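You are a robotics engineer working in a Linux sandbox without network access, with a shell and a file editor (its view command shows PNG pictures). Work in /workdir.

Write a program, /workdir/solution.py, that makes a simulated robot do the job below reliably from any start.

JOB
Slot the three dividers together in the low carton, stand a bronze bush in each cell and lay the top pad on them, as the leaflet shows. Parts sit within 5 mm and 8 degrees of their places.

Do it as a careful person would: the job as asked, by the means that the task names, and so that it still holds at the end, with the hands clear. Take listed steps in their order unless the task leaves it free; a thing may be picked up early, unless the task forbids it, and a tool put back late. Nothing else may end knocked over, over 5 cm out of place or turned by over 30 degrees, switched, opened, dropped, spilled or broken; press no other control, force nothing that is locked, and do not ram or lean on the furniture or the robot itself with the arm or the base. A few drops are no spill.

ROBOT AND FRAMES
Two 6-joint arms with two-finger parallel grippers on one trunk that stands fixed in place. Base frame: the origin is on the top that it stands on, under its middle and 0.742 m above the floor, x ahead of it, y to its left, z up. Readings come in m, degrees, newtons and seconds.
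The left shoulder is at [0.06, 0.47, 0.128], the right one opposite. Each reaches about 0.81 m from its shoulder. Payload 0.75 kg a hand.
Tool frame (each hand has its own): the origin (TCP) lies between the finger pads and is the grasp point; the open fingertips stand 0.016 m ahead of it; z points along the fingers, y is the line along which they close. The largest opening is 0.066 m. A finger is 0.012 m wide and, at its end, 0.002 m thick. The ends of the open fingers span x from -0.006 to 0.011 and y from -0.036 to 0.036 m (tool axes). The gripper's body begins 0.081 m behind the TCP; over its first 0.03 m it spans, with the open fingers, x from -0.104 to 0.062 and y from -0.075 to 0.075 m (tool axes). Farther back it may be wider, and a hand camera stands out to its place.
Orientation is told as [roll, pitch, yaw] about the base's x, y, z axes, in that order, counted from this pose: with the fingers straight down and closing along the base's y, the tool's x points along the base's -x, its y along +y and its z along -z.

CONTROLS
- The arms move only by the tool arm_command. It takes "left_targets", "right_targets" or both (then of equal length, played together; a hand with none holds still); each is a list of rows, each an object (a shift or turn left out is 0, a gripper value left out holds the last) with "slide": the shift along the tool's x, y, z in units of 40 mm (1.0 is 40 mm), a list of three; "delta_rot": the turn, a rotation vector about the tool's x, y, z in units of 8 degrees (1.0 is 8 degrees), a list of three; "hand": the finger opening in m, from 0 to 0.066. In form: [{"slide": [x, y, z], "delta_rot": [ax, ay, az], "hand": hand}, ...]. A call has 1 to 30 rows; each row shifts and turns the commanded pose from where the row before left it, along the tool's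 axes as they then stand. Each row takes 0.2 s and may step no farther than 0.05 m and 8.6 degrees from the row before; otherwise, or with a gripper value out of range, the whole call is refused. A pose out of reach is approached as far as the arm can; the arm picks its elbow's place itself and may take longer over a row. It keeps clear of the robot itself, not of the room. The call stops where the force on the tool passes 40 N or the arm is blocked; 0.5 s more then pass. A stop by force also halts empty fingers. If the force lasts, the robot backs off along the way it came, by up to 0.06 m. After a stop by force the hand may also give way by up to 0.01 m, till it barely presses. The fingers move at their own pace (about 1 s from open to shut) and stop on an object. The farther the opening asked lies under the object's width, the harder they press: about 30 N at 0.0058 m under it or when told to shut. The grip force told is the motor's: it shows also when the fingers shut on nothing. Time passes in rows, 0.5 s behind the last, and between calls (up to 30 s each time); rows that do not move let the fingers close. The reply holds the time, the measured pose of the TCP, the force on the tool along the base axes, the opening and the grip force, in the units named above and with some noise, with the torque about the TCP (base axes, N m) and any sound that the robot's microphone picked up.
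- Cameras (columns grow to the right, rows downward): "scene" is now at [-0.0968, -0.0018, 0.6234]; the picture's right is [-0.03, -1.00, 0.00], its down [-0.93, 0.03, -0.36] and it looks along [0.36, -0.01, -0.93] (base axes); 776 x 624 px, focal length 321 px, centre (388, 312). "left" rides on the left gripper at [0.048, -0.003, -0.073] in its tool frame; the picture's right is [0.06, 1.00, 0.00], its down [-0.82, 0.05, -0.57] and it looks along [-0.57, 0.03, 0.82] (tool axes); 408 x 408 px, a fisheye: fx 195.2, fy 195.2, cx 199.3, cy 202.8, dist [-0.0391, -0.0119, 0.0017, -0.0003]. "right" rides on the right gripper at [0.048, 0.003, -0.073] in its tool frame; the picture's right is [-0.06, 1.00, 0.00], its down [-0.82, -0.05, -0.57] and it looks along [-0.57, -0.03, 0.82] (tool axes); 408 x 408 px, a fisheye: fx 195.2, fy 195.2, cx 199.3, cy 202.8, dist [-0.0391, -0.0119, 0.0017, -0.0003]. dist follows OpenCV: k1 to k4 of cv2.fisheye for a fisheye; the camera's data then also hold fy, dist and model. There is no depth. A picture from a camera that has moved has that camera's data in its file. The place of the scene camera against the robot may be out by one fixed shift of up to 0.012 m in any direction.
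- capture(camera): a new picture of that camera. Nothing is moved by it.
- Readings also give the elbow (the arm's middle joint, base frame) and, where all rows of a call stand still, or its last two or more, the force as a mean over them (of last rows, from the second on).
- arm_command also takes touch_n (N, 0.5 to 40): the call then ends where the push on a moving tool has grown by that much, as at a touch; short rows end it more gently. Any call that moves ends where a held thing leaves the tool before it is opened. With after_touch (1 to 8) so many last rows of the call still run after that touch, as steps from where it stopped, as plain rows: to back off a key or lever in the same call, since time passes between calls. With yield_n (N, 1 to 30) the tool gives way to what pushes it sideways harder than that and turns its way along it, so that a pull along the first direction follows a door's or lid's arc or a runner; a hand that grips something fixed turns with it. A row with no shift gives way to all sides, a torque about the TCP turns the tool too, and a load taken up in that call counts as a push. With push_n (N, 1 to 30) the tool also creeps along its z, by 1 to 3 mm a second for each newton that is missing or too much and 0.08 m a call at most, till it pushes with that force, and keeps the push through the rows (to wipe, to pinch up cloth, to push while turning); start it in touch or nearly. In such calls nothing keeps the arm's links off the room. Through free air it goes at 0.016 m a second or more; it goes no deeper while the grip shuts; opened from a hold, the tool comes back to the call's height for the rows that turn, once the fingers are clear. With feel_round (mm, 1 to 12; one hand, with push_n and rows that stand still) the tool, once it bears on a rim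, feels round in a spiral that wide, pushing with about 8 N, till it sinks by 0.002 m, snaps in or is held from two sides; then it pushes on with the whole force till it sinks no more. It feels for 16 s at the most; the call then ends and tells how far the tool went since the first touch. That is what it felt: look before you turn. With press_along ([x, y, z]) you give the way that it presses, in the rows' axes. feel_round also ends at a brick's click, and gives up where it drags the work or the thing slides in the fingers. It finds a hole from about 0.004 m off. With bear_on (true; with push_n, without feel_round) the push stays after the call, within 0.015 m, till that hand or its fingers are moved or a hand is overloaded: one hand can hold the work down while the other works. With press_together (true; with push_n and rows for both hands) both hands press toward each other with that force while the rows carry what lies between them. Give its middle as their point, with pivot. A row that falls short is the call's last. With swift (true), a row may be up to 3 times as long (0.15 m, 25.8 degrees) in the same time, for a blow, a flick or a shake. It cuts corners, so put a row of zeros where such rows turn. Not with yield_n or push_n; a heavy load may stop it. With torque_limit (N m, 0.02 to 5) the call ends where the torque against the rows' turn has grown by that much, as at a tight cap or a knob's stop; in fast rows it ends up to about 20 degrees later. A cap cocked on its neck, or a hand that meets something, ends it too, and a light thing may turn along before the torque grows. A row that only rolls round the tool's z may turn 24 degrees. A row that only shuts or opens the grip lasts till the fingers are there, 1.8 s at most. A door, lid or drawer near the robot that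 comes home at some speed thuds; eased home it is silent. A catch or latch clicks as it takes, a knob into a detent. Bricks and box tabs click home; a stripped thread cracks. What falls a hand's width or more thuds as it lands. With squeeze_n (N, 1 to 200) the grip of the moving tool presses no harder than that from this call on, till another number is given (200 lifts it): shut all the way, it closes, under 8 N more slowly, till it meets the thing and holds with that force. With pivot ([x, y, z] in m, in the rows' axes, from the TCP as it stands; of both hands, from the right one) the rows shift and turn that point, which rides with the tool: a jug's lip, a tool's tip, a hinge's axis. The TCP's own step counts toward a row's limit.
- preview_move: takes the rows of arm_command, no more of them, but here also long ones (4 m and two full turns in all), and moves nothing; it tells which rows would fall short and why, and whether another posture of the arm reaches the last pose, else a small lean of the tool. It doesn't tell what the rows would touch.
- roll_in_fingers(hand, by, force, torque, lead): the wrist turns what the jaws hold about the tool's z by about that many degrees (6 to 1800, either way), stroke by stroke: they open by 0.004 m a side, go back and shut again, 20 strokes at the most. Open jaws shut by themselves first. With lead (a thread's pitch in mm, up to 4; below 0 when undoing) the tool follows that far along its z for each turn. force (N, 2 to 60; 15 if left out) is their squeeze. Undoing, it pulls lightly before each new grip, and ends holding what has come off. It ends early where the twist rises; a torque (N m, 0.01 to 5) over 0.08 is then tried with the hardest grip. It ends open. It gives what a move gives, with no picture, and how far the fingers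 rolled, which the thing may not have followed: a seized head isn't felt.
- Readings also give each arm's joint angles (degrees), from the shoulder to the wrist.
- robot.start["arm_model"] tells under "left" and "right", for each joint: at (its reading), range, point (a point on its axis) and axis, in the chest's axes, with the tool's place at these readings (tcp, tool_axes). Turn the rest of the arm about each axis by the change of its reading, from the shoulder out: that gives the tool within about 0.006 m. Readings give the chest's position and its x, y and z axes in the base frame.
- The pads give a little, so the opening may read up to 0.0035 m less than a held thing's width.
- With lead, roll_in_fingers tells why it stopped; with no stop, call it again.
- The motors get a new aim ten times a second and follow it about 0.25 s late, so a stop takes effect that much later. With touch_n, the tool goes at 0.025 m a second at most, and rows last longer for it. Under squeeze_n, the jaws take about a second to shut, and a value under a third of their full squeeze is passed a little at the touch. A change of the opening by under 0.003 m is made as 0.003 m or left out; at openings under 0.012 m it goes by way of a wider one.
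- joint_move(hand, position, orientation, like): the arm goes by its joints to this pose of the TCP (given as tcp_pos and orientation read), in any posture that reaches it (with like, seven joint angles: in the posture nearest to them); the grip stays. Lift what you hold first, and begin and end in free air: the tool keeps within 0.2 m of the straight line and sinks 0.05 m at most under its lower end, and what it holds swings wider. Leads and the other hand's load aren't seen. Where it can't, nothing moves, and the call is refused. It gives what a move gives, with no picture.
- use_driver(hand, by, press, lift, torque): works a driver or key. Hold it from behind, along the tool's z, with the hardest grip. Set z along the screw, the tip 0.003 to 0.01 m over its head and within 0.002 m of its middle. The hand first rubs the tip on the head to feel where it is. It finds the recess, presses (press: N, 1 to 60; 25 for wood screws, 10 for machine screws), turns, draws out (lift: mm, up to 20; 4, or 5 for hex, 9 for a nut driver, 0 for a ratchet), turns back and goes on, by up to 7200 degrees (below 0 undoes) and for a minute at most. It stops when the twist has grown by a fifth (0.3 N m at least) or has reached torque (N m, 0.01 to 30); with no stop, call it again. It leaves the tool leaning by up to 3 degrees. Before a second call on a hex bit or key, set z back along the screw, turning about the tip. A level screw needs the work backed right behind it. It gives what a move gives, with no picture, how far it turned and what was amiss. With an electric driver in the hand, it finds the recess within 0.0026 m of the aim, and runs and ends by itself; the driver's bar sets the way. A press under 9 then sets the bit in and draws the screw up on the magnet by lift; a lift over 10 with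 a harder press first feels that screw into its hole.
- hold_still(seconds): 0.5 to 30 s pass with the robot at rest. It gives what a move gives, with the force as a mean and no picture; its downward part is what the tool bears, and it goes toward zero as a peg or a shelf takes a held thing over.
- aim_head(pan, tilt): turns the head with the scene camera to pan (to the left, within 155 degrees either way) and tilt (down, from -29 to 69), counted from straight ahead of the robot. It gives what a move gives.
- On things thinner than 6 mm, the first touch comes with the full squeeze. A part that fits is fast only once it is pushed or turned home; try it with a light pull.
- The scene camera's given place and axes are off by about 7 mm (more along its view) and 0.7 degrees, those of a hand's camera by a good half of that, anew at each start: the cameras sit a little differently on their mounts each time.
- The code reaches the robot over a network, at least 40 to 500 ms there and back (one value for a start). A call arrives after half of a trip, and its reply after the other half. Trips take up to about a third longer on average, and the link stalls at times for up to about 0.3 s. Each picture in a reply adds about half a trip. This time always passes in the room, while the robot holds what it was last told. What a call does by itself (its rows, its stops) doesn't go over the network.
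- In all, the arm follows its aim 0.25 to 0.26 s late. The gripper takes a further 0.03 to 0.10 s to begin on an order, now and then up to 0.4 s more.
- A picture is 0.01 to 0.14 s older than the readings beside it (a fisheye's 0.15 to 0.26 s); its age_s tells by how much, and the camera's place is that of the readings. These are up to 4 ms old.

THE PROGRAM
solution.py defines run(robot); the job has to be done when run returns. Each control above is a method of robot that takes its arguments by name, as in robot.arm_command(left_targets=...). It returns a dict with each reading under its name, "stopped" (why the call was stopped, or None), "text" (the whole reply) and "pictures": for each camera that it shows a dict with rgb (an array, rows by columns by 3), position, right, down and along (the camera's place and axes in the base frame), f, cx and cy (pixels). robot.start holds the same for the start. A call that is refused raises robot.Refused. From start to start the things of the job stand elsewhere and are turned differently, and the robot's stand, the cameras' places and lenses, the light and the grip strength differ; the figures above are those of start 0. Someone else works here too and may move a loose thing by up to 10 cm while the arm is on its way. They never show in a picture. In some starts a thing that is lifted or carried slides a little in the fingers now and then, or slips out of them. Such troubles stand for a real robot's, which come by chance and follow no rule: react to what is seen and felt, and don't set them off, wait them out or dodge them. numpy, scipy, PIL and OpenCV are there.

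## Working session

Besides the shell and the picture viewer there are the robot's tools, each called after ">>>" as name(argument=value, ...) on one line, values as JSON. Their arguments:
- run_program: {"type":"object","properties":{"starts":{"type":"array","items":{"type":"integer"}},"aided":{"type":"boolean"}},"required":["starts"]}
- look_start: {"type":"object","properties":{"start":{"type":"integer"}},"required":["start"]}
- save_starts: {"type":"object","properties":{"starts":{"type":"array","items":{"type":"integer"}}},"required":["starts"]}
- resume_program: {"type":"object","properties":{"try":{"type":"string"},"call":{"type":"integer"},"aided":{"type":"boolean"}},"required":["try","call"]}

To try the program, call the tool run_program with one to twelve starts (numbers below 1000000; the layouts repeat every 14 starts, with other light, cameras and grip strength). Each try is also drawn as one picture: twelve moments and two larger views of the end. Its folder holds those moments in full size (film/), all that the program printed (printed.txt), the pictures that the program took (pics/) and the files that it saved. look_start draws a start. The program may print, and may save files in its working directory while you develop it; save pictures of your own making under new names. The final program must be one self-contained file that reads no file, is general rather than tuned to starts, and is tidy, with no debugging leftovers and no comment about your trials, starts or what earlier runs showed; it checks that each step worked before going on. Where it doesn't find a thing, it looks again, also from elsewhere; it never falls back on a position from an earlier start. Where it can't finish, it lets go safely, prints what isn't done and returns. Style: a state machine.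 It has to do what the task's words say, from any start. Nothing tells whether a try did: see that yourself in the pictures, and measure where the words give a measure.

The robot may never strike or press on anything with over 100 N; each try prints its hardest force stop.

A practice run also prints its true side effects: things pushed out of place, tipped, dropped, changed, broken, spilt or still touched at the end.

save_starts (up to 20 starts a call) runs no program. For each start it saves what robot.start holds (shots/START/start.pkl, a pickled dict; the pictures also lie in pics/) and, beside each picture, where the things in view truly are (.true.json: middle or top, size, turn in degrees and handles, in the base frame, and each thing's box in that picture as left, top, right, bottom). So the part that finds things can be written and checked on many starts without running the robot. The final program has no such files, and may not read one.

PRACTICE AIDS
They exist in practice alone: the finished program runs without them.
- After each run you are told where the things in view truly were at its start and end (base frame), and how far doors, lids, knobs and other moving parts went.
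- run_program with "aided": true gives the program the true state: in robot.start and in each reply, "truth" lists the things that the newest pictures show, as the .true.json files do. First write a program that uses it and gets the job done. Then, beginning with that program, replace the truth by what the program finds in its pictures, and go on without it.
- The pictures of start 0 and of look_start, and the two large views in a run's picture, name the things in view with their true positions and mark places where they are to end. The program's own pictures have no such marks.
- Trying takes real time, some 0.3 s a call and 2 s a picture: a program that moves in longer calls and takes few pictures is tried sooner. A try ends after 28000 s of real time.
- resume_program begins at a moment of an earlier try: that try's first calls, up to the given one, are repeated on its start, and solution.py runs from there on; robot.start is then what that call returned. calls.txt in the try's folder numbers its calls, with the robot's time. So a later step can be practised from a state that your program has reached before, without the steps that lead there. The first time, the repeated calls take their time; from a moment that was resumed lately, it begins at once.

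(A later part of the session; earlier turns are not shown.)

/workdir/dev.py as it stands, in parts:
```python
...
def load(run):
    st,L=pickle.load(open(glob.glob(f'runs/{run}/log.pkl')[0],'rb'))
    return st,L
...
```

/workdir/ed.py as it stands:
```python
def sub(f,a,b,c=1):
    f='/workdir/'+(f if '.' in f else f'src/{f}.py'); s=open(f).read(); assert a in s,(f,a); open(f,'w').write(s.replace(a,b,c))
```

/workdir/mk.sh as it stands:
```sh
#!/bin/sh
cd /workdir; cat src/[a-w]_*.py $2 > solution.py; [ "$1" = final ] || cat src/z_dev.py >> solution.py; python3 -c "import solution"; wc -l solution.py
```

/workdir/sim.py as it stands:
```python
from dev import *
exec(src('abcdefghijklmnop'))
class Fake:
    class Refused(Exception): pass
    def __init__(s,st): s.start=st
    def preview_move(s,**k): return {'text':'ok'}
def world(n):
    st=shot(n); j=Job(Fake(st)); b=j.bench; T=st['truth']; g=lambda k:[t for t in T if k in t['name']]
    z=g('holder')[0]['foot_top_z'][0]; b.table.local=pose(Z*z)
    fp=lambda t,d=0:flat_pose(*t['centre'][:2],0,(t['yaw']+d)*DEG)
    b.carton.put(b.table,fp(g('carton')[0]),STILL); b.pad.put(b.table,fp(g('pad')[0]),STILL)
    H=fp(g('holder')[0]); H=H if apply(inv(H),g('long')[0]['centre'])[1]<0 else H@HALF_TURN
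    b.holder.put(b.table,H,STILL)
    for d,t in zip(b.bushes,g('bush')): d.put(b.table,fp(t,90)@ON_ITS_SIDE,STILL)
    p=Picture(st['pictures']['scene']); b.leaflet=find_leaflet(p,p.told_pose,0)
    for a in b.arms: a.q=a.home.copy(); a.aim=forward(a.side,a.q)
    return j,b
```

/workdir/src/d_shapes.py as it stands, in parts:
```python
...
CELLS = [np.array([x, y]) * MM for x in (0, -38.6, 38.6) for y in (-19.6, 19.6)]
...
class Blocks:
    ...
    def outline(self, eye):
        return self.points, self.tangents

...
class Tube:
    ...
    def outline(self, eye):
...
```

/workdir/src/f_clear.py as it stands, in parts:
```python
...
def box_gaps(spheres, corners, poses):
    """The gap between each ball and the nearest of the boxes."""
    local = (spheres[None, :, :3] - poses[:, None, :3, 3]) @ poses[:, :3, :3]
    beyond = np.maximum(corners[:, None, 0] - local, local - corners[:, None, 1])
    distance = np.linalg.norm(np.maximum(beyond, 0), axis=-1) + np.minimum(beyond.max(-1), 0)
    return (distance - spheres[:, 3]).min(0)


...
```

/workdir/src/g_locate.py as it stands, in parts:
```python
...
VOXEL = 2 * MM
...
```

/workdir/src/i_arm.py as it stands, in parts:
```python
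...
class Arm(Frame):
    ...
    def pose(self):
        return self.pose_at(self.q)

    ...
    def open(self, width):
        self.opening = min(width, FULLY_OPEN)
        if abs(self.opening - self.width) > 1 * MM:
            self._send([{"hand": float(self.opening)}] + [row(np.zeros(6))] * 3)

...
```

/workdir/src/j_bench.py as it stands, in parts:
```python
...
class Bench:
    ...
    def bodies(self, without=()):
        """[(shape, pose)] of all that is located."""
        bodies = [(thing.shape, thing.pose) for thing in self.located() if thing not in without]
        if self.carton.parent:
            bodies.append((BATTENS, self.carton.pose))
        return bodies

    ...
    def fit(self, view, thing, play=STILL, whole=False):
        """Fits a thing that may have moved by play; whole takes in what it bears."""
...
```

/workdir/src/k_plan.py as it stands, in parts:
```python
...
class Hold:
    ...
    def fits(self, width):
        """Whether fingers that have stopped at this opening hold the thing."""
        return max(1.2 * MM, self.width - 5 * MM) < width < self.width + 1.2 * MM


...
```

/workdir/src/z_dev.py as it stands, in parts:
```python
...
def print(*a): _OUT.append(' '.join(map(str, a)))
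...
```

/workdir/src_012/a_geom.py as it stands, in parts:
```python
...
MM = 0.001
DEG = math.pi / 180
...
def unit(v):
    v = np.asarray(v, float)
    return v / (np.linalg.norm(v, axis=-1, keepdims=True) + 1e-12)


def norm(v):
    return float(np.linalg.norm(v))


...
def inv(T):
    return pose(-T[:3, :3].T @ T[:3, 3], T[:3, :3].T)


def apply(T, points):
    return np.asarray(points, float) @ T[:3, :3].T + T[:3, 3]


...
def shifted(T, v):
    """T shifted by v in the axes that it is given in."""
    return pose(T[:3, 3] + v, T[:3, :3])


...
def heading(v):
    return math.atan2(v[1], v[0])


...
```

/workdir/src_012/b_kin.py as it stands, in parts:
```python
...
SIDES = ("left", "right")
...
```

```bash
cd /workdir && python3 - <<'E'
from ed import sub
sub('g_locate','''    def overlap(self, shape, T):
        """How many points of a shape's core would lie in the table or in a known body."""
        boxes, poses = zip(*((box, U) for body, U in self.bodies for box in body.boxes))
        core = np.pad(apply(T, shape.core), ((0, 0), (0, 1)))
        gaps = np.minimum(box_gaps(core, np.array(boxes), np.array(poses)), core[:, 2] - self.corner[2] - VOXEL)
        return np.sum(gaps < -0.5 * MM)
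''','''    def gaps(self, points):
        """How far each of these points is from the table and the known bodies."""
        boxes, poses = zip(*((box, U) for body, U in self.bodies for box in body.boxes))
        return np.minimum(box_gaps(np.pad(points, ((0, 0), (0, 1))), np.array(boxes), np.array(poses)),
                          points[:, 2] - self.corner[2] - VOXEL)

    def overlap(self, shape, T):
        """How many points of a shape's core would lie in the table or in a known body."""
        return np.sum(self.gaps(apply(T, shape.core)) < -0.5 * MM)
''')
sub('g_locate','''        rests = any(self.overlap(shape, shifted(fit.pose, -depth * MM * Z)) for depth in (5, 7))
        wedged = all(self.overlap(shape, fit.pose @ pose(way * MM * Y)) for way in (-3.5, 3.5))
        return min(evidence, evidence * (1 if rests or wedged else 0.4) * 0.8 ** self.overlap(shape, fit.pose))
''','''        rests = self.gaps(apply(fit.pose, np.r_[shape.core, shape.outline(X)[0]]) - 4 * MM * Z).min() < 0.5 * MM
        return min(evidence, evidence * (1 if rests else 0.4) * 0.8 ** self.overlap(shape, fit.pose))
''')
E
cat src/f_clear.py; python3 t30.py 0- > /tmp/after.txt; diff <(sed 's/ [0-9]*s$//' /tmp/before.txt) <(sed 's/ [0-9]*s$//' /tmp/after.txt)
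```

```text
# --------------------------------------------------------------------------
# Clearance between an arm (as balls) and its surroundings (as boxes)
# --------------------------------------------------------------------------


def balls(start, end, count):
    """Balls (x, y, z, radius) along a line that is given in millimetres."""
    return np.linspace(start, end, count) * MM


FINGER_BALLS = np.vstack([balls((7.5, 1, 15, 1.7), (12, 8, -10, 6), 6), balls((1, 1, 15, 1.7), (-5, 8, -10, 6), 6),
                          balls((9, 13, -22, 9), (8, 20, -68, 16), 4), balls((-6, 13, -22, 9), (-14, 20, -68, 16), 4)])
HAND_BALLS = np.vstack([balls((14, -58, -97, 18), (14, 58, -97, 18), 7), balls((-14, -58, -97, 18), (-14, 58, -97, 18), 7),
                        balls((49, 0, -75, 16), (35, 0, -98, 15), 3), balls((-42, 0, -115, 24), (-82, 0, -112, 30), 3),
                        balls((0, 0, -130, 36), (0, 0, -200, 36), 4)])
ROBOT_BOXES = ([(block(100, 42, -20, 70), flat_pose(0, 0, 0, k * math.pi / 4)) for k in range(4)]
               + [(block(60, 66, 0, 620), pose(0.05 * Z, rot(-Y * lean * DEG))) for lean in (20, 32)]
               + [(block(140, 96, -20, 75, x=-115), pose(SHOULDER[side] * (1, 1, 0))) for side in SIDES])
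ARM_BASES = np.array([(*SHOULDER[side][:2], 0.035, 0.103) for side in SIDES])
RAISED = np.array([0, -21, 107, 0, 94, 0]) * DEG
DRAWN_IN = np.array([0, -50, 125, 0, 85, 0]) * DEG
REARED = np.array([0, -10, 75, 0, 94, 0]) * DEG
JOINT_PACE = np.array([4, 4, 5, 6, 6, 7]) * DEG


def carried(T, spheres):
    return np.c_[apply(T, spheres[:, :3]), spheres[:, 3]]


def finger_balls(width):
    return np.vstack([np.c_[finger(FINGER_BALLS[:, :3], width, sign), FINGER_BALLS[:, 3]] for sign in (-1, 1)])


def hand_balls(width, margin=0):
    return np.r_[finger_balls(width), HAND_BALLS + (0, 0, 0, margin)]


def link_balls(side, q):
    """Eight balls along the upper arm and eight along the forearm."""
    shoulder, elbow, wrist = chain(side, q)[1][1:4]
    return np.r_[np.linspace(np.r_[shoulder, 0.055], np.r_[elbow, 0.04], 8),
                 np.linspace(np.r_[elbow, 0.05], np.r_[wrist, 0.028], 8)]


def box_gaps(spheres, corners, poses):
    """The gap between each ball and the nearest of the boxes."""
    local = (spheres[None, :, :3] - poses[:, None, :3, 3]) @ poses[:, :3, :3]
    beyond = np.maximum(corners[:, None, 0] - local, local - corners[:, None, 1])
    distance = np.linalg.norm(np.maximum(beyond, 0), axis=-1) + np.minimum(beyond.max(-1), 0)
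    return (distance - spheres[:, 3]).min(0)


def ball_gap(a, b):
    return (np.linalg.norm(a[:, None, :3] - b[:, :3], axis=-1) - a[:, None, 3] - b[:, 3]).min()


class Room:
    """What one arm has to keep clear of: boxes [(corners, pose)], the other arm, and itself."""

    def __init__(self, arm, boxes, other_arm, load):
        self.arm, self.other_arm, self.load = arm, other_arm, load
        self.corners, self.poses = (np.array(column) for column in zip(*boxes))

    def space(self, spheres):
        return box_gaps(spheres, self.corners, self.poses).min()

    def gap(self, q, width, loaded=False):
        """The least gap at these joint angles; all but the fingers count as larger than they are."""
        T, links = self.arm.pose_at(q), link_balls(self.arm.side, q)
        body, fingers = carried(T, HAND_BALLS), carried(T, finger_balls(width))
        moving = np.r_[fingers, np.r_[body, links[3:]] + (0, 0, 0, 5 * MM)]
        if loaded:
            moving = np.r_[moving, carried(T, self.load)]
        hand = carried(forward(self.arm.side, q) @ inv(T), np.r_[fingers, body])
        return min(self.space(moving), ball_gap(moving, self.other_arm) - 0.02,
                   ball_gap(hand, ARM_BASES), ball_gap(hand[:-4], links[:-1]))

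    def routes(self, start, goal, width):
        """Free ways from start to goal, as lists of joint angles, the least arched first."""
        least = min(15 * MM, self.gap(start, width, True) - 3 * MM, self.gap(goal, width, True) - 3 * MM)
        arches = ((0.1, 3), (0.25, 3), (0.5, 3), (0.5, 8), (0.8, 4), (1, 12))
        for (arch, steepness), toward in [((0, 1), RAISED), *itertools.product(arches, (RAISED, DRAWN_IN, REARED))]:
            t = np.linspace(0, 1, 200)[:, None]
            line = start + t * (goal - start)
            line += arch * np.minimum(1, steepness * np.minimum(t, 1 - t)) * (toward - line) * (0, 1, 1, 0, 1, 0)
            way = np.r_[0, np.cumsum(np.abs(np.diff(line, axis=0) / JOINT_PACE).max(1))]
            stops = np.interp(eased(math.ceil(1.4 * way[-1]) + 1) * way[-1], way, np.arange(len(way)))
            path = list(line[np.rint(stops).astype(int)])
            if all(self.gap(q, width, True) >= least for q in path):
                yield path


def eased(count):
    """Fractions of a way that start and end gently."""
    return (1 - np.cos(np.arange(1, count + 1) * math.pi / count)) / 2
10c10
< 9 | long  m40 | short m62 d14 t39/38
---
> 9 | short m44 d16 t49/38 | long  m52
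63c63
< 62 | short m95 d8 t5/5 >short 2
---
> 62 | short m126 d6 t5/5 >short 2
66c66
< 65 | short m93 d8 t178/2 >short 32
---
> 65 | short m127 d8 t2/2 >short 2
```

```bash
cd /workdir && ./mk.sh
```

```text
2448 solution.py
```

>>> run_program(starts=[2,15,19,124,152,166,147,148], aided=true)

```text
start 2: the program ran to its end; ended at 834 s after 577 calls; force stops 0; side effects: none; picture: runs/017_start2/film.png
truly, at the start (base frame, m): long divider middle [0.207, -0.189, 0.035], turned 88.0 degrees; short divider middle [0.167, -0.187, 0.035], turned 88.0 degrees; short divider middle [0.127, -0.186, 0.035], turned 88.0 degrees; bronze bush middle [0.219, 0.093, 0.014], turned -60.0 degrees; bronze bush middle [0.134, 0.276, 0.014], turned -60.0 degrees; bronze bush middle [0.293, 0.229, 0.014], turned 47.0 degrees; bronze bush middle [0.259, -0.083, 0.014], turned 49.0 degrees; bronze bush middle [0.146, 0.185, 0.014], turned -140.0 degrees; bronze bush middle [0.211, 0.267, 0.014], turned 99.0 degrees; top pad middle [-0.102, 0.31, 0.012], turned 126.0 degrees; divider holder middle [0.167, -0.187, 0.011], turned 88.0 degrees; low carton middle [0.115, 0.07, 0.031], turned 84.0 degrees
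truly, at the end (base frame, m): top pad middle [0.115, 0.071, 0.067], turned 84.0 degrees; divider holder middle [0.169, -0.187, 0.011], turned 87.0 degrees
Done: the dividers, the bushes and the top pad are in the carton.
cpu 103

start 15: the program ran to its end; ended at 898 s after 568 calls; force stops 0; side effects: none; picture: runs/017_start15/film.png
truly, at the start (base frame, m): long divider middle [0.228, -0.104, 0.03], turned 100.0 degrees; short divider middle [0.188, -0.111, 0.03], turned 100.0 degrees; short divider middle [0.149, -0.117, 0.03], turned 100.0 degrees; bronze bush middle [0.301, -0.096, 0.009], turned 38.0 degrees; bronze bush middle [0.339, 0.18, 0.009], turned 105.0 degrees; bronze bush middle [0.011, 0.305, 0.009], turned -54.0 degrees; bronze bush middle [0.317, 0.024, 0.009], turned -33.0 degrees; bronze bush middle [0.254, 0.337, 0.009], turned -82.0 degrees; bronze bush middle [0.079, 0.199, 0.009], turned -160.0 degrees; top pad middle [0.218, 0.2, 0.007], turned 23.0 degrees; low carton middle [0.187, 0.061, 0.026], turned 92.0 degrees; divider holder middle [0.188, -0.111, 0.006], turned 100.0 degrees
truly, at the end (base frame, m): bronze bush middle [0.204, 0.101, 0.025], turned 179.0 degrees; bronze bush middle [0.164, 0.099, 0.025], turned -31.0 degrees; top pad middle [0.186, 0.059, 0.063], turned -87.0 degrees; divider holder middle [0.188, -0.111, 0.006], turned 99.0 degrees; low carton middle [0.186, 0.06, 0.026], turned 93.0 degrees
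Done: the dividers, the bushes and the top pad are in the carton.
cpu 103

start 19: the program ran to its end; ended at 859 s after 562 calls; force stops 0; side effects: none; picture: runs/017_start19/film.png
truly, at the start (base frame, m): long divider middle [0.097, -0.238, 0.027], turned 117.0 degrees; short divider middle [0.061, -0.256, 0.027], turned 117.0 degrees; short divider middle [0.025, -0.274, 0.027], turned 117.0 degrees; bronze bush middle [0.253, 0.135, 0.006], turned -84.0 degrees; bronze bush middle [0.203, 0.339, 0.006], turned 62.0 degrees; bronze bush middle [-0.019, 0.298, 0.006], turned 159.0 degrees; bronze bush middle [0.13, 0.259, 0.006], turned -61.0 degrees; bronze bush middle [0.257, -0.072, 0.006], turned -91.0 degrees; bronze bush middle [0.216, 0.05, 0.006], turned 41.0 degrees; top pad middle [0.103, 0.13, 0.004], turned -160.0 degrees; low carton middle [0.124, -0.011, 0.023], turned 86.0 degrees; divider holder middle [0.061, -0.256, 0.003], turned 117.0 degrees
truly, at the end (base frame, m): bronze bush middle [0.148, 0.028, 0.022], turned 33.0 degrees; top pad middle [0.123, -0.01, 0.06], turned 85.0 degrees; divider holder middle [0.061, -0.256, 0.003], turned 117.0 degrees
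Done: the dividers, the bushes and the top pad are in the carton.
cpu 95

start 124: the program ran to its end; ended at 990 s after 1060 calls; force stops 0; side effects: none; picture: runs/017_start124/film.png
truly, at the start (base frame, m): long divider middle [0.159, -0.26, 0.033], turned 111.0 degrees; short divider middle [0.122, -0.275, 0.033], turned 111.0 degrees; short divider middle [0.085, -0.289, 0.033], turned 111.0 degrees; bronze bush middle [0.209, -0.128, 0.012], turned 96.0 degrees; bronze bush middle [0.138, 0.363, 0.012], turned 153.0 degrees; bronze bush middle [0.186, 0.129, 0.012], turned -82.0 degrees; bronze bush middle [0.231, -0.059, 0.012], turned 28.0 degrees; bronze bush middle [0.24, 0.046, 0.012], turned 81.0 degrees; bronze bush middle [0.253, 0.126, 0.012], turned -4.0 degrees; top pad middle [0.018, 0.167, 0.01], turned -133.0 degrees; divider holder middle [0.122, -0.275, 0.009], turned 111.0 degrees; low carton middle [0.116, -0.047, 0.029], turned 92.0 degrees
truly, at the end (base frame, m): top pad middle [0.114, -0.047, 0.066], turned 92.0 degrees; divider holder middle [0.122, -0.275, 0.009], turned 111.0 degrees
Setback: the bush cannot be taken as it lies.
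Setback: the left arm did not get there: stopped in row 1 (left hand): the held thing left the tool; the comma
Done: the dividers, the bushes and the top pad are in the carton.
cpu 151

start 152: the program ran to its end; ended at 967 s after 1070 calls; force stops 0; side effects: none; picture: runs/017_start152/film.png
truly, at the start (base frame, m): long divider middle [0.159, -0.26, 0.035], turned 111.0 degrees; short divider middle [0.122, -0.275, 0.035], turned 111.0 degrees; short divider middle [0.085, -0.289, 0.035], turned 111.0 degrees; bronze bush middle [0.209, -0.128, 0.014], turned 96.0 degrees; bronze bush middle [0.138, 0.363, 0.014], turned 153.0 degrees; bronze bush middle [0.186, 0.129, 0.014], turned -82.0 degrees; bronze bush middle [0.231, -0.059, 0.014], turned 28.0 degrees; bronze bush middle [0.24, 0.046, 0.014], turned 81.0 degrees; bronze bush middle [0.253, 0.126, 0.014], turned -4.0 degrees; top pad middle [0.018, 0.167, 0.012], turned -133.0 degrees; low carton middle [0.116, -0.047, 0.031], turned 92.0 degrees; divider holder middle [0.122, -0.275, 0.011], turned 111.0 degrees
truly, at the end (base frame, m): long divider middle [0.115, -0.049, 0.029], turned 97.0 degrees; short divider middle [0.117, -0.068, 0.029], turned 6.0 degrees; short divider middle [0.113, -0.03, 0.029], turned 4.0 degrees; bronze bush middle [0.131, -0.007, 0.03], turned -32.0 degrees; bronze bush middle [0.105, -0.008, 0.071], turned 1.0 degrees; bronze bush middle [0.136, -0.048, 0.03], turned 30.0 degrees; bronze bush middle [0.103, -0.087, 0.03], turned -9.0 degrees; bronze bush middle [0.098, -0.051, 0.03], turned 14.0 degrees; bronze bush middle [0.137, -0.084, 0.03], turned -15.0 degrees; top pad middle [0.018, 0.167, 0.012], turned -133.0 degrees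; divider holder middle [0.122, -0.275, 0.011], turned 111.0 degrees
Setback: the bush cannot be taken as it lies.
Setback: the bush caught on an edge.
Setback: the bush caught on an edge.
Setback: the bush caught on an edge.
Setback: the bush caught on an edge.
...14
Setback: there is no room to lay the bush down.
Not done, still to be packed: bush, top pad.
cpu 177

start 166: the program ran to its end; ended at 1031 s after 851 calls; force stops 0; side effects: none; picture: runs/017_start166/film.png
truly, at the start (base frame, m): long divider middle [0.159, -0.26, 0.032], turned 111.0 degrees; short divider middle [0.122, -0.275, 0.032], turned 111.0 degrees; short divider middle [0.085, -0.289, 0.032], turned 111.0 degrees; bronze bush middle [0.209, -0.128, 0.011], turned 96.0 degrees; bronze bush middle [0.138, 0.363, 0.011], turned 153.0 degrees; bronze bush middle [0.186, 0.129, 0.011], turned -82.0 degrees; bronze bush middle [0.231, -0.059, 0.011], turned 28.0 degrees; bronze bush middle [0.24, 0.046, 0.011], turned 81.0 degrees; bronze bush middle [0.253, 0.126, 0.011], turned -4.0 degrees; top pad middle [0.018, 0.167, 0.009], turned -133.0 degrees; low carton middle [0.116, -0.047, 0.028], turned 92.0 degrees; divider holder middle [0.122, -0.275, 0.008], turned 111.0 degrees
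truly, at the end (base frame, m): top pad middle [0.117, -0.047, 0.065], turned -88.0 degrees; divider holder middle [0.12, -0.276, 0.008], turned 111.0 degrees
Setback: the right arm did not get there: stopped in row 11 (right hand): the held thing left the tool; the co
Setback: the top pad did not go home.
Done: the dividers, the bushes and the top pad are in the carton.
cpu 128

start 147: the program ran to its end; ended at 1274 s after 758 calls; force stops 0; side effects: none; picture: runs/017_start147/film.png
truly, at the start (base frame, m): long divider middle [0.15, -0.305, 0.029], turned 78.0 degrees; short divider middle [0.111, -0.297, 0.029], turned 78.0 degrees; short divider middle [0.072, -0.289, 0.029], turned 78.0 degrees; bronze bush middle [0.207, 0.279, 0.008], turned -19.0 degrees; bronze bush middle [0.069, 0.177, 0.008], turned -52.0 degrees; bronze bush middle [0.186, 0.148, 0.008], turned -36.0 degrees; bronze bush middle [0.104, 0.096, 0.008], turned -46.0 degrees; bronze bush middle [0.161, -0.136, 0.008], turned 170.0 degrees; bronze bush middle [0.199, 0.376, 0.008], turned -124.0 degrees; top pad middle [0.05, 0.273, 0.006], turned -21.0 degrees; low carton middle [0.105, -0.032, 0.025], turned 95.0 degrees; divider holder middle [0.111, -0.297, 0.005], turned 78.0 degrees
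truly, at the end (base frame, m): long divider middle [0.104, -0.034, 0.024], turned 100.0 degrees; short divider middle [0.101, -0.015, 0.023], turned 18.0 degrees; short divider middle [0.107, -0.053, 0.023], turned 19.0 degrees; bronze bush middle [0.207, 0.279, 0.008], turned -19.0 degrees; bronze bush middle [0.091, -0.045, 0.057], turned 14.0 degrees; bronze bush middle [0.123, -0.025, 0.024], turned 53.0 degrees; bronze bush middle [0.104, 0.096, 0.008], turned -46.0 degrees; bronze bush middle [0.161, -0.136, 0.008], turned 170.0 degrees; bronze bush middle [0.199, 0.376, 0.008], turned -124.0 degrees; top pad middle [0.05, 0.273, 0.006], turned -21.0 degrees; divider holder middle [0.111, -0.297, 0.005], turned 78.0 degrees
Setback: the bush caught on an edge.
Setback: the bush caught on an edge.
Setback: the bush caught on an edge.
Setback: the bush caught on an edge.
Setback: the bush caught on an edge.
...17
Setback: the bush caught on an edge.
Not done, still to be packed: bush, bush, bush, bush, bush, top pad.
cpu 115

start 148: the program ran to its end; ended at 1026 s after 599 calls; force stops 0; side effects: none; picture: runs/017_start148/film.png
truly, at the start (base frame, m): long divider middle [0.211, -0.321, 0.034], turned 55.0 degrees; short divider middle [0.178, -0.298, 0.034], turned 55.0 degrees; short divider middle [0.145, -0.275, 0.034], turned 55.0 degrees; bronze bush middle [-0.094, 0.332, 0.013], turned -131.0 degrees; bronze bush middle [0.229, 0.368, 0.013], turned 167.0 degrees; bronze bush middle [0.125, 0.303, 0.013], turned -103.0 degrees; bronze bush middle [0.187, 0.186, 0.013], turned 164.0 degrees; bronze bush middle [0.105, 0.197, 0.013], turned -144.0 degrees; bronze bush middle [0.161, 0.101, 0.013], turned 176.0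 degrees; top pad middle [-0.1, 0.243, 0.011], turned -8.0 degrees; low carton middle [0.126, -0.016, 0.03], turned 91.0 degrees; divider holder middle [0.178, -0.298, 0.01], turned 55.0 degrees
truly, at the end (base frame, m): top pad middle [0.128, -0.017, 0.067], turned 91.0 degrees; divider holder middle [0.178, -0.298, 0.01], turned 55.0 degrees
Setback: the left arm did not get there: stopped in row 8 (left hand): the held thing left the tool; the comma
Done: the dividers, the bushes and the top pad are in the carton.
cpu 93
```

```bash
cd /workdir && grep -n -E 'BELIEF|TRUE|Setback|\] (pick|check)' runs/017_start147/dev.txt | cut -c1-220 | head -30
```

```text
28:[128s c58] pick right long divider [ 149. -314.    6.] [ 62. -28. 138.  -5.  73. -18.] 0.0659
66:[208s c112] check
71:   BELIEF long (0.8 0.1 6.6 y-0 t0)
72:   TRUE long (1 -0 30 y0 t1)
78:[236s c121] pick right short divider [  71. -296.    8.] [ 86. -34. 141.  -5.  76.   6.] 0.0659
116:[315s c176] check
123:   BELIEF long (0.9 -0.2 6.7 y0 t0) short(-18.3 0.2 6.1 y0 t0)
124:   TRUE long (1 -0 30 y0 t0) short(-18 -0 30 y0 t0)
128:[338s c185] pick right short divider [ 111. -300.    7.] [ 72. -33. 140.  -5.  75.  -8.] 0.0659
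166:[417s c239] check
175:   BELIEF long (0.6 0.1 6.8 y1 t0) short(19.4 -0.1 6.3 y-0 t0) short(-18.5 -0.3 6.3 y0 t0)
176:   TRUE long (0 0 30 y1 t0) short(19 -1 30 y0 t0) short(-19 -1 30 y0 t1)
180:[446s c248] pick left bush [187. 146.  10.] [-43.   2. 129. -52.  57. 114.] 0.0659
205:[508s c288] check
211:   BELIEF long (0.7 -0.5 6.7 y2 t0) short(19.4 -0.1 6.3 y-0 t0) short(-18.4 -0.5 6.3 y1 t0) bush(5.7 -19.8 30.7 y0 t1)
212:   TRUE long (1 -1 30 y2 t0) short(20 -1 30 y13 t0) short(-18 -1 30 y1 t0) bronz(6 -20 31 y-0 t0)
216:[529s c294] pick left bush [ 69. 176.  11.] [-58.  -8. 141. -52.  57. 116.] 0.0659
238:Setback: the bush caught on an edge.
255:Setback: the bush caught on an edge.
272:Setback: the bush caught on an edge.
289:Setback: the bush caught on an edge.
306:Setback: the bush caught on an edge.
327:[816s c461] pick left bush [180. 122.  10.] [-48.  13. 113. -42.  71. 120.] 0.0659
349:Setback: the bush caught on an edge.
366:Setback: the bush caught on an edge.
383:Setback: the bush caught on an edge.
400:Setback: the bush caught on an edge.
417:Setback: the bush caught on an edge.
437:[1099s c629] pick left bush [184. 114.  10.] [-48.  15. 111. -42.  73. 120.] 0.0659
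459:Setback: the bush caught on an edge.
```

```bash
cd /workdir && grep -n -E 'BELIEF|TRUE|Setback|\] (pick)|MAKESH' runs/017_start152/dev.txt | cut -c1-260 | tail -34
```

```text
77:[192s c126] pick right short divider [ 128. -273.   12.] [ 72. -29. 136.  -1.  71. -37.] 0.066
122:   BELIEF long (0.3 0.0 6.5 y0 t0) short(-19.2 -0.2 6.3 y-0 t0)
123:   TRUE long (0 0 30 y0 t0) short(-20 -0 30 y0 t0)
127:[271s c187] pick right short divider [  92. -287.   12.] [ 82. -34. 140.  -1.  73. -28.] 0.066
174:   BELIEF long (0.6 -0.2 6.6 y-0 t0) short(-19.4 -0.2 6.4 y-0 t0) short(19.4 -0.2 6.3 y-0 t0)
175:   TRUE long (-0 0 30 y0 t0) short(-19 -0 30 y0 t0) short(19 0 30 y0 t0)
179:[357s c249] pick left bush [195. 133.  14.] [ -93.   11.  114.   43.   72. -130.] 0.066
210:   BELIEF long (0.6 -0.3 6.5 y-0 t0) short(-19.3 -0.4 6.4 y-0 t0) short(19.4 -0.2 6.3 y0 t0) bush(-1.2 -21.4 30.9 y0 t0)
211:   TRUE long (-0 0 30 y0 t0) short(-19 -0 30 y0 t0) short(19 -1 30 y0 t0) bronz(-2 -21 31 y0 t180)
215:[419s c293] pick left bush [250.  51.  15.] [-53.  46.  53. -32. 110. 128.] 0.066
246:   BELIEF long (0.4 -0.5 6.6 y-0 t0) short(-19.5 -0.4 6.4 y-0 t0) short(19.4 -0.2 6.3 y-5 t0) bush(-1.2 -21.5 30.9 y0 t0) bush(-1.7 17.5 30.9 y0 t0)
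247:   TRUE long (-0 0 30 y0 t0) short(-19 -0 30 y0 t0) short(19 0 30 y-5 t1) bronz(-2 -21 31 y0 t180) bronz(-2 18 31 y0 t0)
251:[485s c340] pick right bush [263. 129.  15.] [ 64.  34.  77.  39.  38. -59.] 0.066
282:   BELIEF long (0.1 -0.5 6.5 y-0 t0) short(-19.7 -0.4 6.4 y-0 t0) short(19.1 -0.3 6.3 y-5 t0) bush(-38.1 -20.3 30.7 y-0 t0) bush(-1.2 -21.5 30.9 y0 t0) bush(-1.8 17.5 30.9 y0 t0)
283:   TRUE long (0 0 30 y0 t0) short(-19 -0 30 y0 t0) short(19 0 30 y-5 t1) bronz(-2 -21 31 y0 t180) bronz(-2 18 31 y0 t0) bronz(-38 -20 31 y-0 t0)
287:[550s c389] pick right bush [241. -57.  14.] [ 53.  12. 110.  41.  49. -88.] 0.066
318:   BELIEF long (-0.1 -0.3 6.5 y3 t0) short(-19.8 -0.5 6.3 y1 t0) short(18.9 -0.2 6.2 y-3 t0) bush(-38.1 -20.3 30.8 y-0 t0) bush(-1.2 -21.5 30.9 y0 t0) bush(-1.8 17.5 30.9 y0 t0) bush(-38.5 14.5 30.6 y-0 t1)
319:   TRUE long (-1 0 30 y4 t0) short(-20 -1 30 y1 t0) short(18 1 30 y-2 t1) bronz(-2 -21 31 y0 t180) bronz(-40 14 31 y-0 t180) bronz(-2 18 31 y0 t0) bronz(-38 -20 31 y-0 t0)
323:[610s c433] pick right bush [ 219. -127.   15.] [  50.   28.   87.   28.   96. -138.] 0.066
354:   BELIEF long (-0.1 -0.3 6.5 y4 t0) short(-19.8 -0.6 6.4 y1 t0) short(18.9 0.2 6.3 y-2 t0) bush(-38.0 -20.4 30.8 y-0 t0) bush(39.6 -18.7 30.7 y-0 t0) bush(-1.2 -21.5 30.9 y0 t0) bush(-1.7 17.5 30.9 y0 t0) bush(-38.5 14.4 30.6 y-0 t1)
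355:   TRUE long (-1 0 30 y4 t0) short(-20 -1 30 y1 t0) short(18 1 30 y-2 t1) bronz(39 -17 31 y-0 t0) bronz(-2 -21 31 y0 t180) bronz(-39 14 31 y-0 t180) bronz(-2 18 31 y0 t0) bronz(-38 -21 31 y-0 t0)
619:Setback: the bush cannot be taken as it lies.
829:[819s c956] pick left bush [142. 365.  15.] [ -74.  -15.  140.   11.   81. -145.] 0.066
846:Setback: the bush caught on an edge.
858:Setback: the bush caught on an edge.
870:Setback: the bush caught on an edge.
882:Setback: the bush caught on an edge.
894:Setback: the bush caught on an edge.
898:Setback: there is no room to lay the bush down.
902:Setback: there is no room to lay the bush down.
906:Setback: there is no room to lay the bush down.
910:Setback: there is no room to lay the bush down.
914:Setback: there is no room to lay the bush down.
918:Setback: there is no room to lay the bush down.
```

```bash
cd /workdir && sed -n 180,256p runs/017_start147/dev.txt | cut -c1-200
```

```text
[446s c248] pick left bush [187. 146.  10.] [-43.   2. 129. -52.  57. 114.] 0.0659
   f114 left bush@table ok s0.78 n81 chi4 -1.3 2.8 3.5 1.9 -0.3 -0.1
   f115 left bush@table ok s0.81 n101 chi5 1.2 -0.0 -0.1 0.1 -0.3 0.1
   settle 1 True [ 0.3 -0.   0. ] 0.3
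   f116 left bush@table ok s0.77 n114 chi7 0.7 0.5 -1.4 0.2 -0.0 0.0
   settle 2 True [ 0.  -0.   0.2] 0.3
   grip 0.0295 25.2
[466s c262] carry left bush [183. 145.  82.] [-44.   0. 130. -52.  56. 112.] 0.0295
   f117 left bush@left ok s0.70 n91 chi0 -0.1 0.0 1.0 -0.2 0.2 -0.0
[478s c266] enter left bush [122. -30. 100.] [-67.  20.  97. -52.  56. -85.] 0.0292
   f118 left carton@table ok s0.85 n100 chi5 2.1 -0.8 -0.2 -0.1 -0.3 -0.1
   f119 left bush@left ok s0.64 n90 chi1 1.2 -0.1 0.9 -0.0 0.6 0.0
   lower 76..65 -0.9 2.3 -1.7 | -0.3 1.4 -1.0 | 1.1 -0.9 0.8
   f120 left carton@table ok s0.78 n117 chi1 0.4 0.1 0.2 0.1 -0.1 0.0
   f121 left bush@left ok s0.68 n90 chi0 -0.1 -0.0 -0.3 0.1 -0.3 0.0
   settle 2 True [-1.4  0.3 -1.1] 0.2
   lower 62..53 -0.6 0.2 0.4 | -0.4 1.8 -1.9
[489s c275] insert
   f122 left carton@table ok s0.80 n132 chi2 0.4 0.0 -0.0 0.0 -0.1 0.0
   f123 left bush@left ok s0.74 n90 chi0 0.1 -0.0 0.2 -0.0 -0.0 0.0
   settle 1 True [-0.2  0.4  1.2] 0.3
   lower 51..29 0.2 -0.4 0.6 | 0.2 -0.1 -0.4 | 0.3 -0.1 -1.4 | -0.2 -0.7 0.3 | -0.5 0.1 0.4
   f124 left carton@table ok s0.75 n177 chi3 0.4 0.2 0.4 0.1 -0.2 -0.1
   f125 left bush@left ok s0.69 n85 chi0 -0.0 -0.0 -0.1 0.1 -0.0 0.0
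[499s c284] release
[508s c288] check
   f126 left carton@table ok s0.80 n146 chi0 -0.1 -0.3 -0.0 -0.0 0.0 0.0
   f127 left bush@carton ok s0.85 n45 chi17 4.0 4.4 -0.5 -0.8 0.3 0.0
   f128 left long divider@carton ok s0.86 n58 chi3 0.2 -0.8 -0.1 0.3 0.1 1.4
   f129 left short divider@carton NO s0.41 n27 chi3 0.0 -0.1 -0.0 -0.0 -0.1 3.6
   f130 left short divider@carton ok s0.90 n36 chi1 0.3 0.2 -0.0 -0.4 0.0 0.8
   BELIEF long (0.7 -0.5 6.7 y2 t0) short(19.4 -0.1 6.3 y-0 t0) short(-18.4 -0.5 6.3 y1 t0) bush(5.7 -19.8 30.7 y0 t1)
   TRUE long (1 -1 30 y2 t0) short(20 -1 30 y13 t0) short(-18 -1 30 y1 t0) bronz(6 -20 31 y-0 t0)
[508s c289] survey
[515s c292] choose
   hold usual [ 0.  0. 14.] points [-0.7  0.  -0.7] closes [0. 1. 0.] opening 0.05 from table
[529s c294] pick left bush [ 69. 176.  11.] [-58.  -8. 141. -52.  57. 116.] 0.0659
   f131 left bush@table ok s0.78 n81 chi4 -1.2 -0.6 4.1 -0.4 -0.3 0.0
   f132 left bush@table ok s0.79 n101 chi2 0.6 0.3 -0.3 0.1 -0.2 0.0
   settle 1 True [-0.1  0.1  1.1] 0.3
   f133 left bush@table ok s0.80 n113 chi2 0.4 0.5 -0.6 0.1 0.0 -0.0
   settle 1 True [-0.6  0.5 -0.1] 0.3
   grip 0.0295 25.4
[548s c307] carry left bush [ 66. 175.  84.] [-58.  -9. 141. -51.  57. 115.] 0.0295
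   f134 left bush@left ok s0.79 n87 chi0 0.2 0.1 0.6 -0.1 -0.0 -0.0
[560s c311] enter left bush [ 88. -34. 100.] [-70.  25.  89. -49.  67. -81.] 0.0295
   f135 left carton@table ok s0.93 n62 chi1 0.4 -0.6 -0.1 -0.1 -0.0 0.1
   f136 left bush@left ok s0.76 n85 chi1 0.7 -0.0 1.2 0.0 0.3 0.0
   lower 76..65 -0.1 0.6 0.2 | 0.2 0.2 -0.2 | 0.4 -0.2 -1.1
   f137 left carton@table ok s0.91 n70 chi0 -0.0 0.0 -0.2 -0.0 -0.0 0.1
   f138 left bush@left ok s0.76 n87 chi0 -0.0 -0.0 -0.0 -0.0 -0.1 0.0
   settle 1 True [ 0.1  0.2 -0.7] 0.3
   lower 62..53 -0.9 0.7 -0.4 | -1.2 1.4 0.1
[569s c319] insert
   f139 left carton@table ok s0.90 n71 chi2 0.4 0.2 0.0 -0.1 0.0 -0.1
   f140 left bush@left ok s0.78 n87 chi0 -0.0 -0.0 -0.0 -0.0 -0.0 0.0
   settle 3 True [-0.6 -0.4 -2.2] 0.1
   lower 51..27 -0.6 -2.1 1.7 | -0.6 -2.5 5.6 | -1.4 -1.4 5.7 | -1.2 -1.8 5.5
Setback: the bush caught on an edge.
[580s c328] recover
[586s c331] carry left bush [ 85. -36. 121.] [-71.  24.  87. -48.  68. -84.] 0.0295
   f141 left bush@left ok s0.76 n85 chi0 0.1 -0.0 0.5 0.1 0.6 0.0
[588s c334] enter left bush [ 91. -35. 103.] [-70.  25.  89. -48.  66. -82.] 0.0295
   f142 left carton@table ok s0.85 n62 chi3 -0.2 0.5 0.6 0.1 0.1 -0.0
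   f143 left bush@left ok s0.73 n85 chi0 -0.2 -0.0 -0.5 0.0 -0.4 0.0
   lower 76..65 1.3 0.3 -2.1 | -0.1 0.3 0.4 | 0.7 -0.6 -1.2
   f144 left carton@table ok s0.93 n69 chi0 0.0 0.1 -0.2 -0.0 0.0 -0.0
   f145 left bush@left ok s0.79 n85 chi0 -0.0 0.0 -0.2 0.0 -0.2 -0.0
   settle 1 True [-0.6  0.5 -0.3] 0.3
   lower 62..53 -0.5 -0.6 0.3 | -0.9 1.2 -0.6
[597s c342] insert
   f146 left carton@table ok s0.90 n76 chi0 0.0 0.0 -0.2 0.0 -0.0 -0.0
   f147 left bush@left ok s0.81 n85 chi0 -0.0 -0.0 -0.1 0.0 -0.1 0.0
   settle 0 True [-0.4  0.7  0.2] 0.3
   lower 51..27 -0.7 0.2 1.0 | -0.8 -1.2 5.1 | -0.9 -1.5 5.0 | -0.9 -1.4 5.0
Setback: the bush caught on an edge.
[605s c348] recover
```

```bash
cd /workdir && sed -n 828,860p runs/017_start152/dev.txt | cut -c1-200; grep -h -E 'TRUE' runs/013_*/dev.txt runs/017_*/dev.txt | grep -E '(bronz.*){6}' | grep -v top | cut -c1-240
```

```text
   hold usual [ 0.  0. 14.] points [-0.9  0.  -0.5] closes [0. 1. 0.] opening 0.05 from table
[819s c956] pick left bush [142. 365.  15.] [ -74.  -15.  140.   11.   81. -145.] 0.066
   f204 left bush@table ok s0.84 n77 chi0 -0.3 0.1 2.3 -0.1 0.1 -0.0
   f205 left bush@table ok s0.78 n96 chi1 -0.3 -0.5 0.2 -0.0 -0.1 0.0
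   settle 1 True [-0.4 -0.5  0.5] 0.1
   f206 left bush@table ok s0.80 n111 chi13 0.3 -1.5 0.2 0.0 -0.0 0.1
   settle 1 True [-0.3 -0.2  0. ] 0.3
   grip 0.0286 27.1
[833s c969] carry left bush [144. 363.  90.] [ -76.  -19.  141.   11.   82. -146.] 0.0286
   f207 left bush@left ok s0.49 n76 chi29 1.9 0.0 -2.7 -0.0 13.7 -0.0
[838s c972] enter left bush [105.  -9. 107.] [-67.  22.  94. -54.  67. -81.] 0.0286
   f208 left carton@table ok s0.88 n92 chi2 -0.9 0.5 -0.0 0.1 0.0 -0.0
   f209 left bush@left ok s0.68 n76 chi4 2.0 0.1 2.5 -0.1 -2.7 -0.0
   lower 76..65 -0.5 -0.5 0.1 | -0.7 0.3 -0.3 | -0.5 -0.2 0.5
   f210 left carton@table ok s0.84 n99 chi0 0.1 -0.1 -0.2 0.0 -0.0 0.0
   f211 left bush@left ok s0.64 n77 chi1 0.3 0.1 0.3 -0.1 -0.5 -0.0
   settle 1 True [ 0.   1.1 -0.1] 0.3
   lower 62..53 -0.2 -1.2 2.0 | 0.9 -2.2 5.3 | 0.8 -2.1 5.1 | 0.8 -1.9 4.8
Setback: the bush caught on an edge.
[848s c982] recover
[853s c985] carry left bush [106. -12. 125.] [-66.  22.  93. -57.  70. -80.] 0.0286
   f212 left bush@left ok s0.60 n75 chi0 0.0 0.1 0.2 0.0 0.2 -0.0
[855s c988] enter left bush [104. -10. 107.] [-67.  23.  95. -58.  68. -78.] 0.0286
   f213 left carton@table ok s0.83 n91 chi12 0.6 1.1 -0.9 0.0 -0.1 0.1
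   f214 left bush@left ok s0.68 n76 chi0 -0.1 0.0 -0.0 -0.0 0.2 -0.0
   lower 76..65 1.1 0.5 -0.9 | 1.0 0.6 -1.2 | 0.8 -0.2 -0.3
   f215 left carton@table ok s0.81 n100 chi1 -0.2 0.2 0.2 0.0 0.0 0.1
   f216 left bush@left ok s0.66 n77 chi0 -0.2 0.0 -0.2 0.0 0.2 -0.0
   settle 1 True [ 0.1 -0.1 -0.3] 0.2
   lower 62..53 -0.5 -0.8 2.7 | -0.2 -2.0 6.0 | -0.3 -1.9 5.7 | -0.1 -2.2 5.5
Setback: the bush caught on an edge.
[865s c998] recover
[869s c1001] carry left bush [105. -13. 125.] [-67.  21.  93. -57.  69. -81.] 0.0286
   TRUE long (1 -1 30 y0 t0) short(-18 -1 30 y0 t0) short(20 -1 30 y2 t0) bronz(39 -19 31 y-0 t0) bronz(40 19 31 y0 t0) bronz(4 -18 31 y0 t180) bronz(-40 21 31 y-0 t180) bronz(-1 20 31 y0 t0) bronz(-39 -18 31 y-0 t0)
   TRUE long (1 0 30 y0 t0) short(-18 0 30 y0 t0) short(20 0 30 y0 t0) bronz(40 -20 31 y0 t0) bronz(-40 21 31 y-0 t180) bronz(1 21 31 y-0 t180) bronz(-39 -20 31 y-0 t180) bronz(-0 -18 31 y-0 t180) bronz(39 20 31 y0 t0)
   TRUE long (0 -0 30 y0 t0) short(-19 -0 30 y0 t0) short(20 -0 30 y0 t0) bronz(-36 22 31 y0 t180) bronz(2 21 31 y0 t0) bronz(40 -19 31 y0 t180) bronz(0 -19 31 y0 t180) bronz(-38 -21 31 y-0 t0) bronz(40 21 31 y-0 t0)
   TRUE long (-1 0 30 y0 t0) short(18 0 30 y1 t0) short(-20 1 30 y0 t0) bronz(-0 17 31 y-0 t180) bronz(-41 -20 31 y0 t0) bronz(40 -21 31 y0 t180) bronz(-2 -20 31 y0 t0) bronz(-40 19 31 y0 t180) bronz(37 18 31 y0 t0)
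   TRUE long (0 0 30 y0 t0) short(-19 -1 30 y0 t1) short(19 -0 30 y3 t1) bronz(2 -21 31 y0 t0) bronz(-40 -20 31 y0 t180) bronz(38 20 31 y0 t180) bronz(-0 20 31 y-0 t0) bronz(39 -21 31 y0 t0) bronz(-40 20 31 y0 t180)
   TRUE long (-0 -1 30 y1 t0) short(-19 -1 30 y0 t0) short(19 -1 30 y2 t0) bronz(40 -19 31 y-0 t0) bronz(41 22 31 y0 t0) bronz(-2 -22 31 y0 t0) bronz(-36 18 31 y-0 t180) bronz(2 20 31 y-0 t0) bronz(-40 -21 31 y-0 t0)
   TRUE long (0 -1 30 y0 t0) short(20 -1 30 y1 t0) short(-19 -1 30 y0 t0) bronz(0 20 31 y0 t0) bronz(3 -20 31 y0 t180) bronz(39 -21 31 y0 t180) bronz(-38 -19 31 y0 t180) bronz(-37 21 31 y0 t180) bronz(39 20 31 y0 t180)
   TRUE long (1 -0 30 y0 t0) short(20 -0 30 y1 t1) short(-18 -0 30 y-1 t0) bronz(2 18 31 y0 t180) bronz(-39 -19 31 y0 t0) bronz(41 -20 31 y-0 t180) bronz(-2 -19 31 y-0 t0) bronz(-38 20 31 y0 t180) bronz(40 20 31 y-0 t180)
   TRUE long (-1 0 30 y1 t0) short(18 0 30 y2 t0) short(-20 -0 30 y0 t1) bronz(35 -20 31 y-0 t0) bronz(39 21 31 y0 t0) bronz(2 -21 31 y0 t180) bronz(-40 19 31 y-0 t180) bronz(-0 21 31 y0 t0) bronz(-40 -20 31 y-0 t0)
   TRUE long (0 -1 30 y0 t0) short(-19 -1 30 y0 t0) short(19 -0 30 y0 t0) bronz(-0 -20 31 y0 t180) bronz(40 -20 31 y0 t0) bronz(39 21 31 y0 t180) bronz(-1 20 31 y-0 t0) bronz(-40 21 31 y-0 t0) bronz(-39 -21 31 y-0 t180)
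   TRUE long (-1 -0 30 y0 t0) short(-19 0 30 y0 t1) short(19 -0 30 y0 t0) bronz(-1 -20 31 y0 t0) bronz(-40 -21 31 y0 t0) bronz(39 21 31 y0 t180) bronz(-40 22 31 y-0 t0) bronz(40 -21 31 y0 t0) bronz(-1 21 31 y0 t0)
```

```bash
cd /workdir && python3 -c "
import json
d=json.load(open('shots/0/pics/000_scene.true.json')); print({k:(v if k!='things' else len(v)) for k,v in d.items()}); print(d['things'][0]); print([t['name'] for t in d['things']])"; cat > t36.py <<'E'
from sim import *
import sys
R=[]
for f in sorted(sum((glob.glob(f'runs/{p}*/fits.pkl') for p in sys.argv[1:]),[])):
    F=pickle.load(open(f,'rb'))
    for i,x in enumerate(F):
        if x['name']=='bush' and x['on']=='carton' and F[i-2]['name']=='bush' and F[i-2]['on'] in SIDES and x['ok']:
            C1,C0=F[i-1]['pose'],F[i-3]['pose']; b0=inv(C0)@F[i-2]['pose']; b1=inv(C1)@x['pose']; cam=inv(C0)@F[i-2]['camera']
            y=cam[:3,:3]@np.array([1,.05 if x['cam']=='left' else -.05,0]); y=unit(y*(1,1,0)); fw=np.cross(y,Z); fw*=np.sign(fw@cam[:3,2]) 
            d=(b1[:3,3]-b0[:3,3])/MM; ax=b0[:3,2]*np.sign(b0[2,2]); cell=min(CELLS,key=lambda c:norm(c-b1[:2,3]))
            R.append([d@fw,d@y,-d[2],ax@fw/DEG,ax@y/DEG,*cell/MM,*(b0[:2,3]-cell)/MM,*(b1[:2,3]-cell)/MM,heading(fw)/DEG])
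            if norm(d[:2])>2.5: print(f.split('/')[1],i,x['cam'][0],np.round(R[-1],1))
R=np.array(R); print('fw y drop tiltfw tilty cell before after heading'); print(len(R),R.mean(0),R.std(0),sep='\n'); print(np.corrcoef(R[:,:5].T)); print(np.percentile(np.linalg.norm(R[:,:2],axis=1),[25,50,75,90,100]),np.percentile(np.linalg.norm(R[:,9:11],axis=1),[25,50,75,90,100]))
E
python3 t36.py 013 017
```

```text
{'time_s': 0.0, 'things': 12}
{'name': 'long divider', 'centre': [0.148, -0.224, 0.034], 'size': [0.109, 0.004, 0.048], 'yaw': 124.0, 'tilt': 0, 'foot_top_z': [0.01, 0.058], 'box': [468, 284, 517, 324]}
['long divider', 'short divider', 'short divider', 'bronze bush', 'bronze bush', 'bronze bush', 'bronze bush', 'bronze bush', 'bronze bush', 'top pad', 'low carton', 'divider holder']
013_start110 121 l [  0.9   4.2  29.    0.1   0.4   0.  -19.6   0.9  -1.7   4.3   1.1 117. ]
013_start124 174 r [  41.4   18.8  -29.5    0.5    0.   -38.6   19.6   39.6  -19.1   -2.1   -1.  -179.1]
013_start126 172 l [ -2.4   3.8  31.7   0.1   0.  -38.6  19.6  -0.5   0.4   3.9   1.2 132.7]
013_start127 144 l [  2.2 -20.1 -27.8  -1.7   0.    0.  -19.6   1.4  19.5  -0.9  -0.5 179.7]
013_start127 161 r [-2.2  4.9 30.3  0.2  0.1  0.  19.6 -0.7  0.7  1.1 -4.4 43.3]
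013_start128 121 l [ -0.3   3.7  28.7   0.2   0.2   0.  -19.6  -1.2  -2.3   2.3  -1.3 109.8]
017_start124 144 l [ -2.4  -1.3  32.3  -0.5   0.1   0.   19.6   0.6   2.    1.3  -0.7 132.6]
017_start124 178 r [ -1.6   4.7  31.2   0.   -0.2 -38.6  19.6  -0.8   1.4   3.2  -1.4  74.5]
017_start147 127 l [ -3.4   4.5  29.2  -0.2   0.5   0.  -19.6   0.3  -0.3   6.   -0.  129.5]
017_start148 161 l [  0.5   3.8  29.4  -0.3   0.1 -38.6 -19.6  -0.9  -1.    1.6   2.  133.4]
017_start15 126 l [ -2.4   1.9  23.5   1.9  -0.1   0.  -19.6   0.1  -2.   -1.7   0.5 -92.8]
017_start15 143 r [-1.4  4.3 31.5  0.1  0.4  0.  19.6  0.8  1.2  2.7 -2.9 42.9]
017_start152 144 l [ -3.4  -1.6  21.    0.6   0.2   0.   19.6  -0.8   1.7  -1.7  -2.  102.2]
017_start152 161 r [  1.2   2.4  30.7   0.1   0.4 -38.6 -19.6  -1.   -1.2   1.7  -0.8  73.2]
017_start152 178 r [ -5.5   2.7  32.5   0.2  -0.2 -38.6  19.6  -1.    1.2  -0.   -4.8  73. ]
017_start166 210 r [ -2.   -3.   34.5   0.1   0.2  38.6 -19.6   1.6  -0.8  -1.9  -0.9  58.1]
fw y drop tiltfw tilty cell before after heading
77
[ 0.23  0.57 29.52  0.04  0.11 -1.   -0.76  0.58 -0.26  0.5  -0.34 94.01]
[ 4.87  3.52 10.02  0.43  0.18 31.09 19.59  4.58  3.31  1.57  1.19 53.7 ]
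[[ 1.    0.51 -0.68  0.04 -0.02]
 [ 0.51  1.    0.02  0.4   0.07]
 [-0.68  0.02  1.    0.15  0.  ]
 [ 0.04  0.4   0.15  1.   -0.11]
 [-0.02  0.07  0.   -0.11  1.  ]]
[ 0.54  1.05  2.14  4.4  45.45] [1.   1.51 2.16 2.78 5.97]
```

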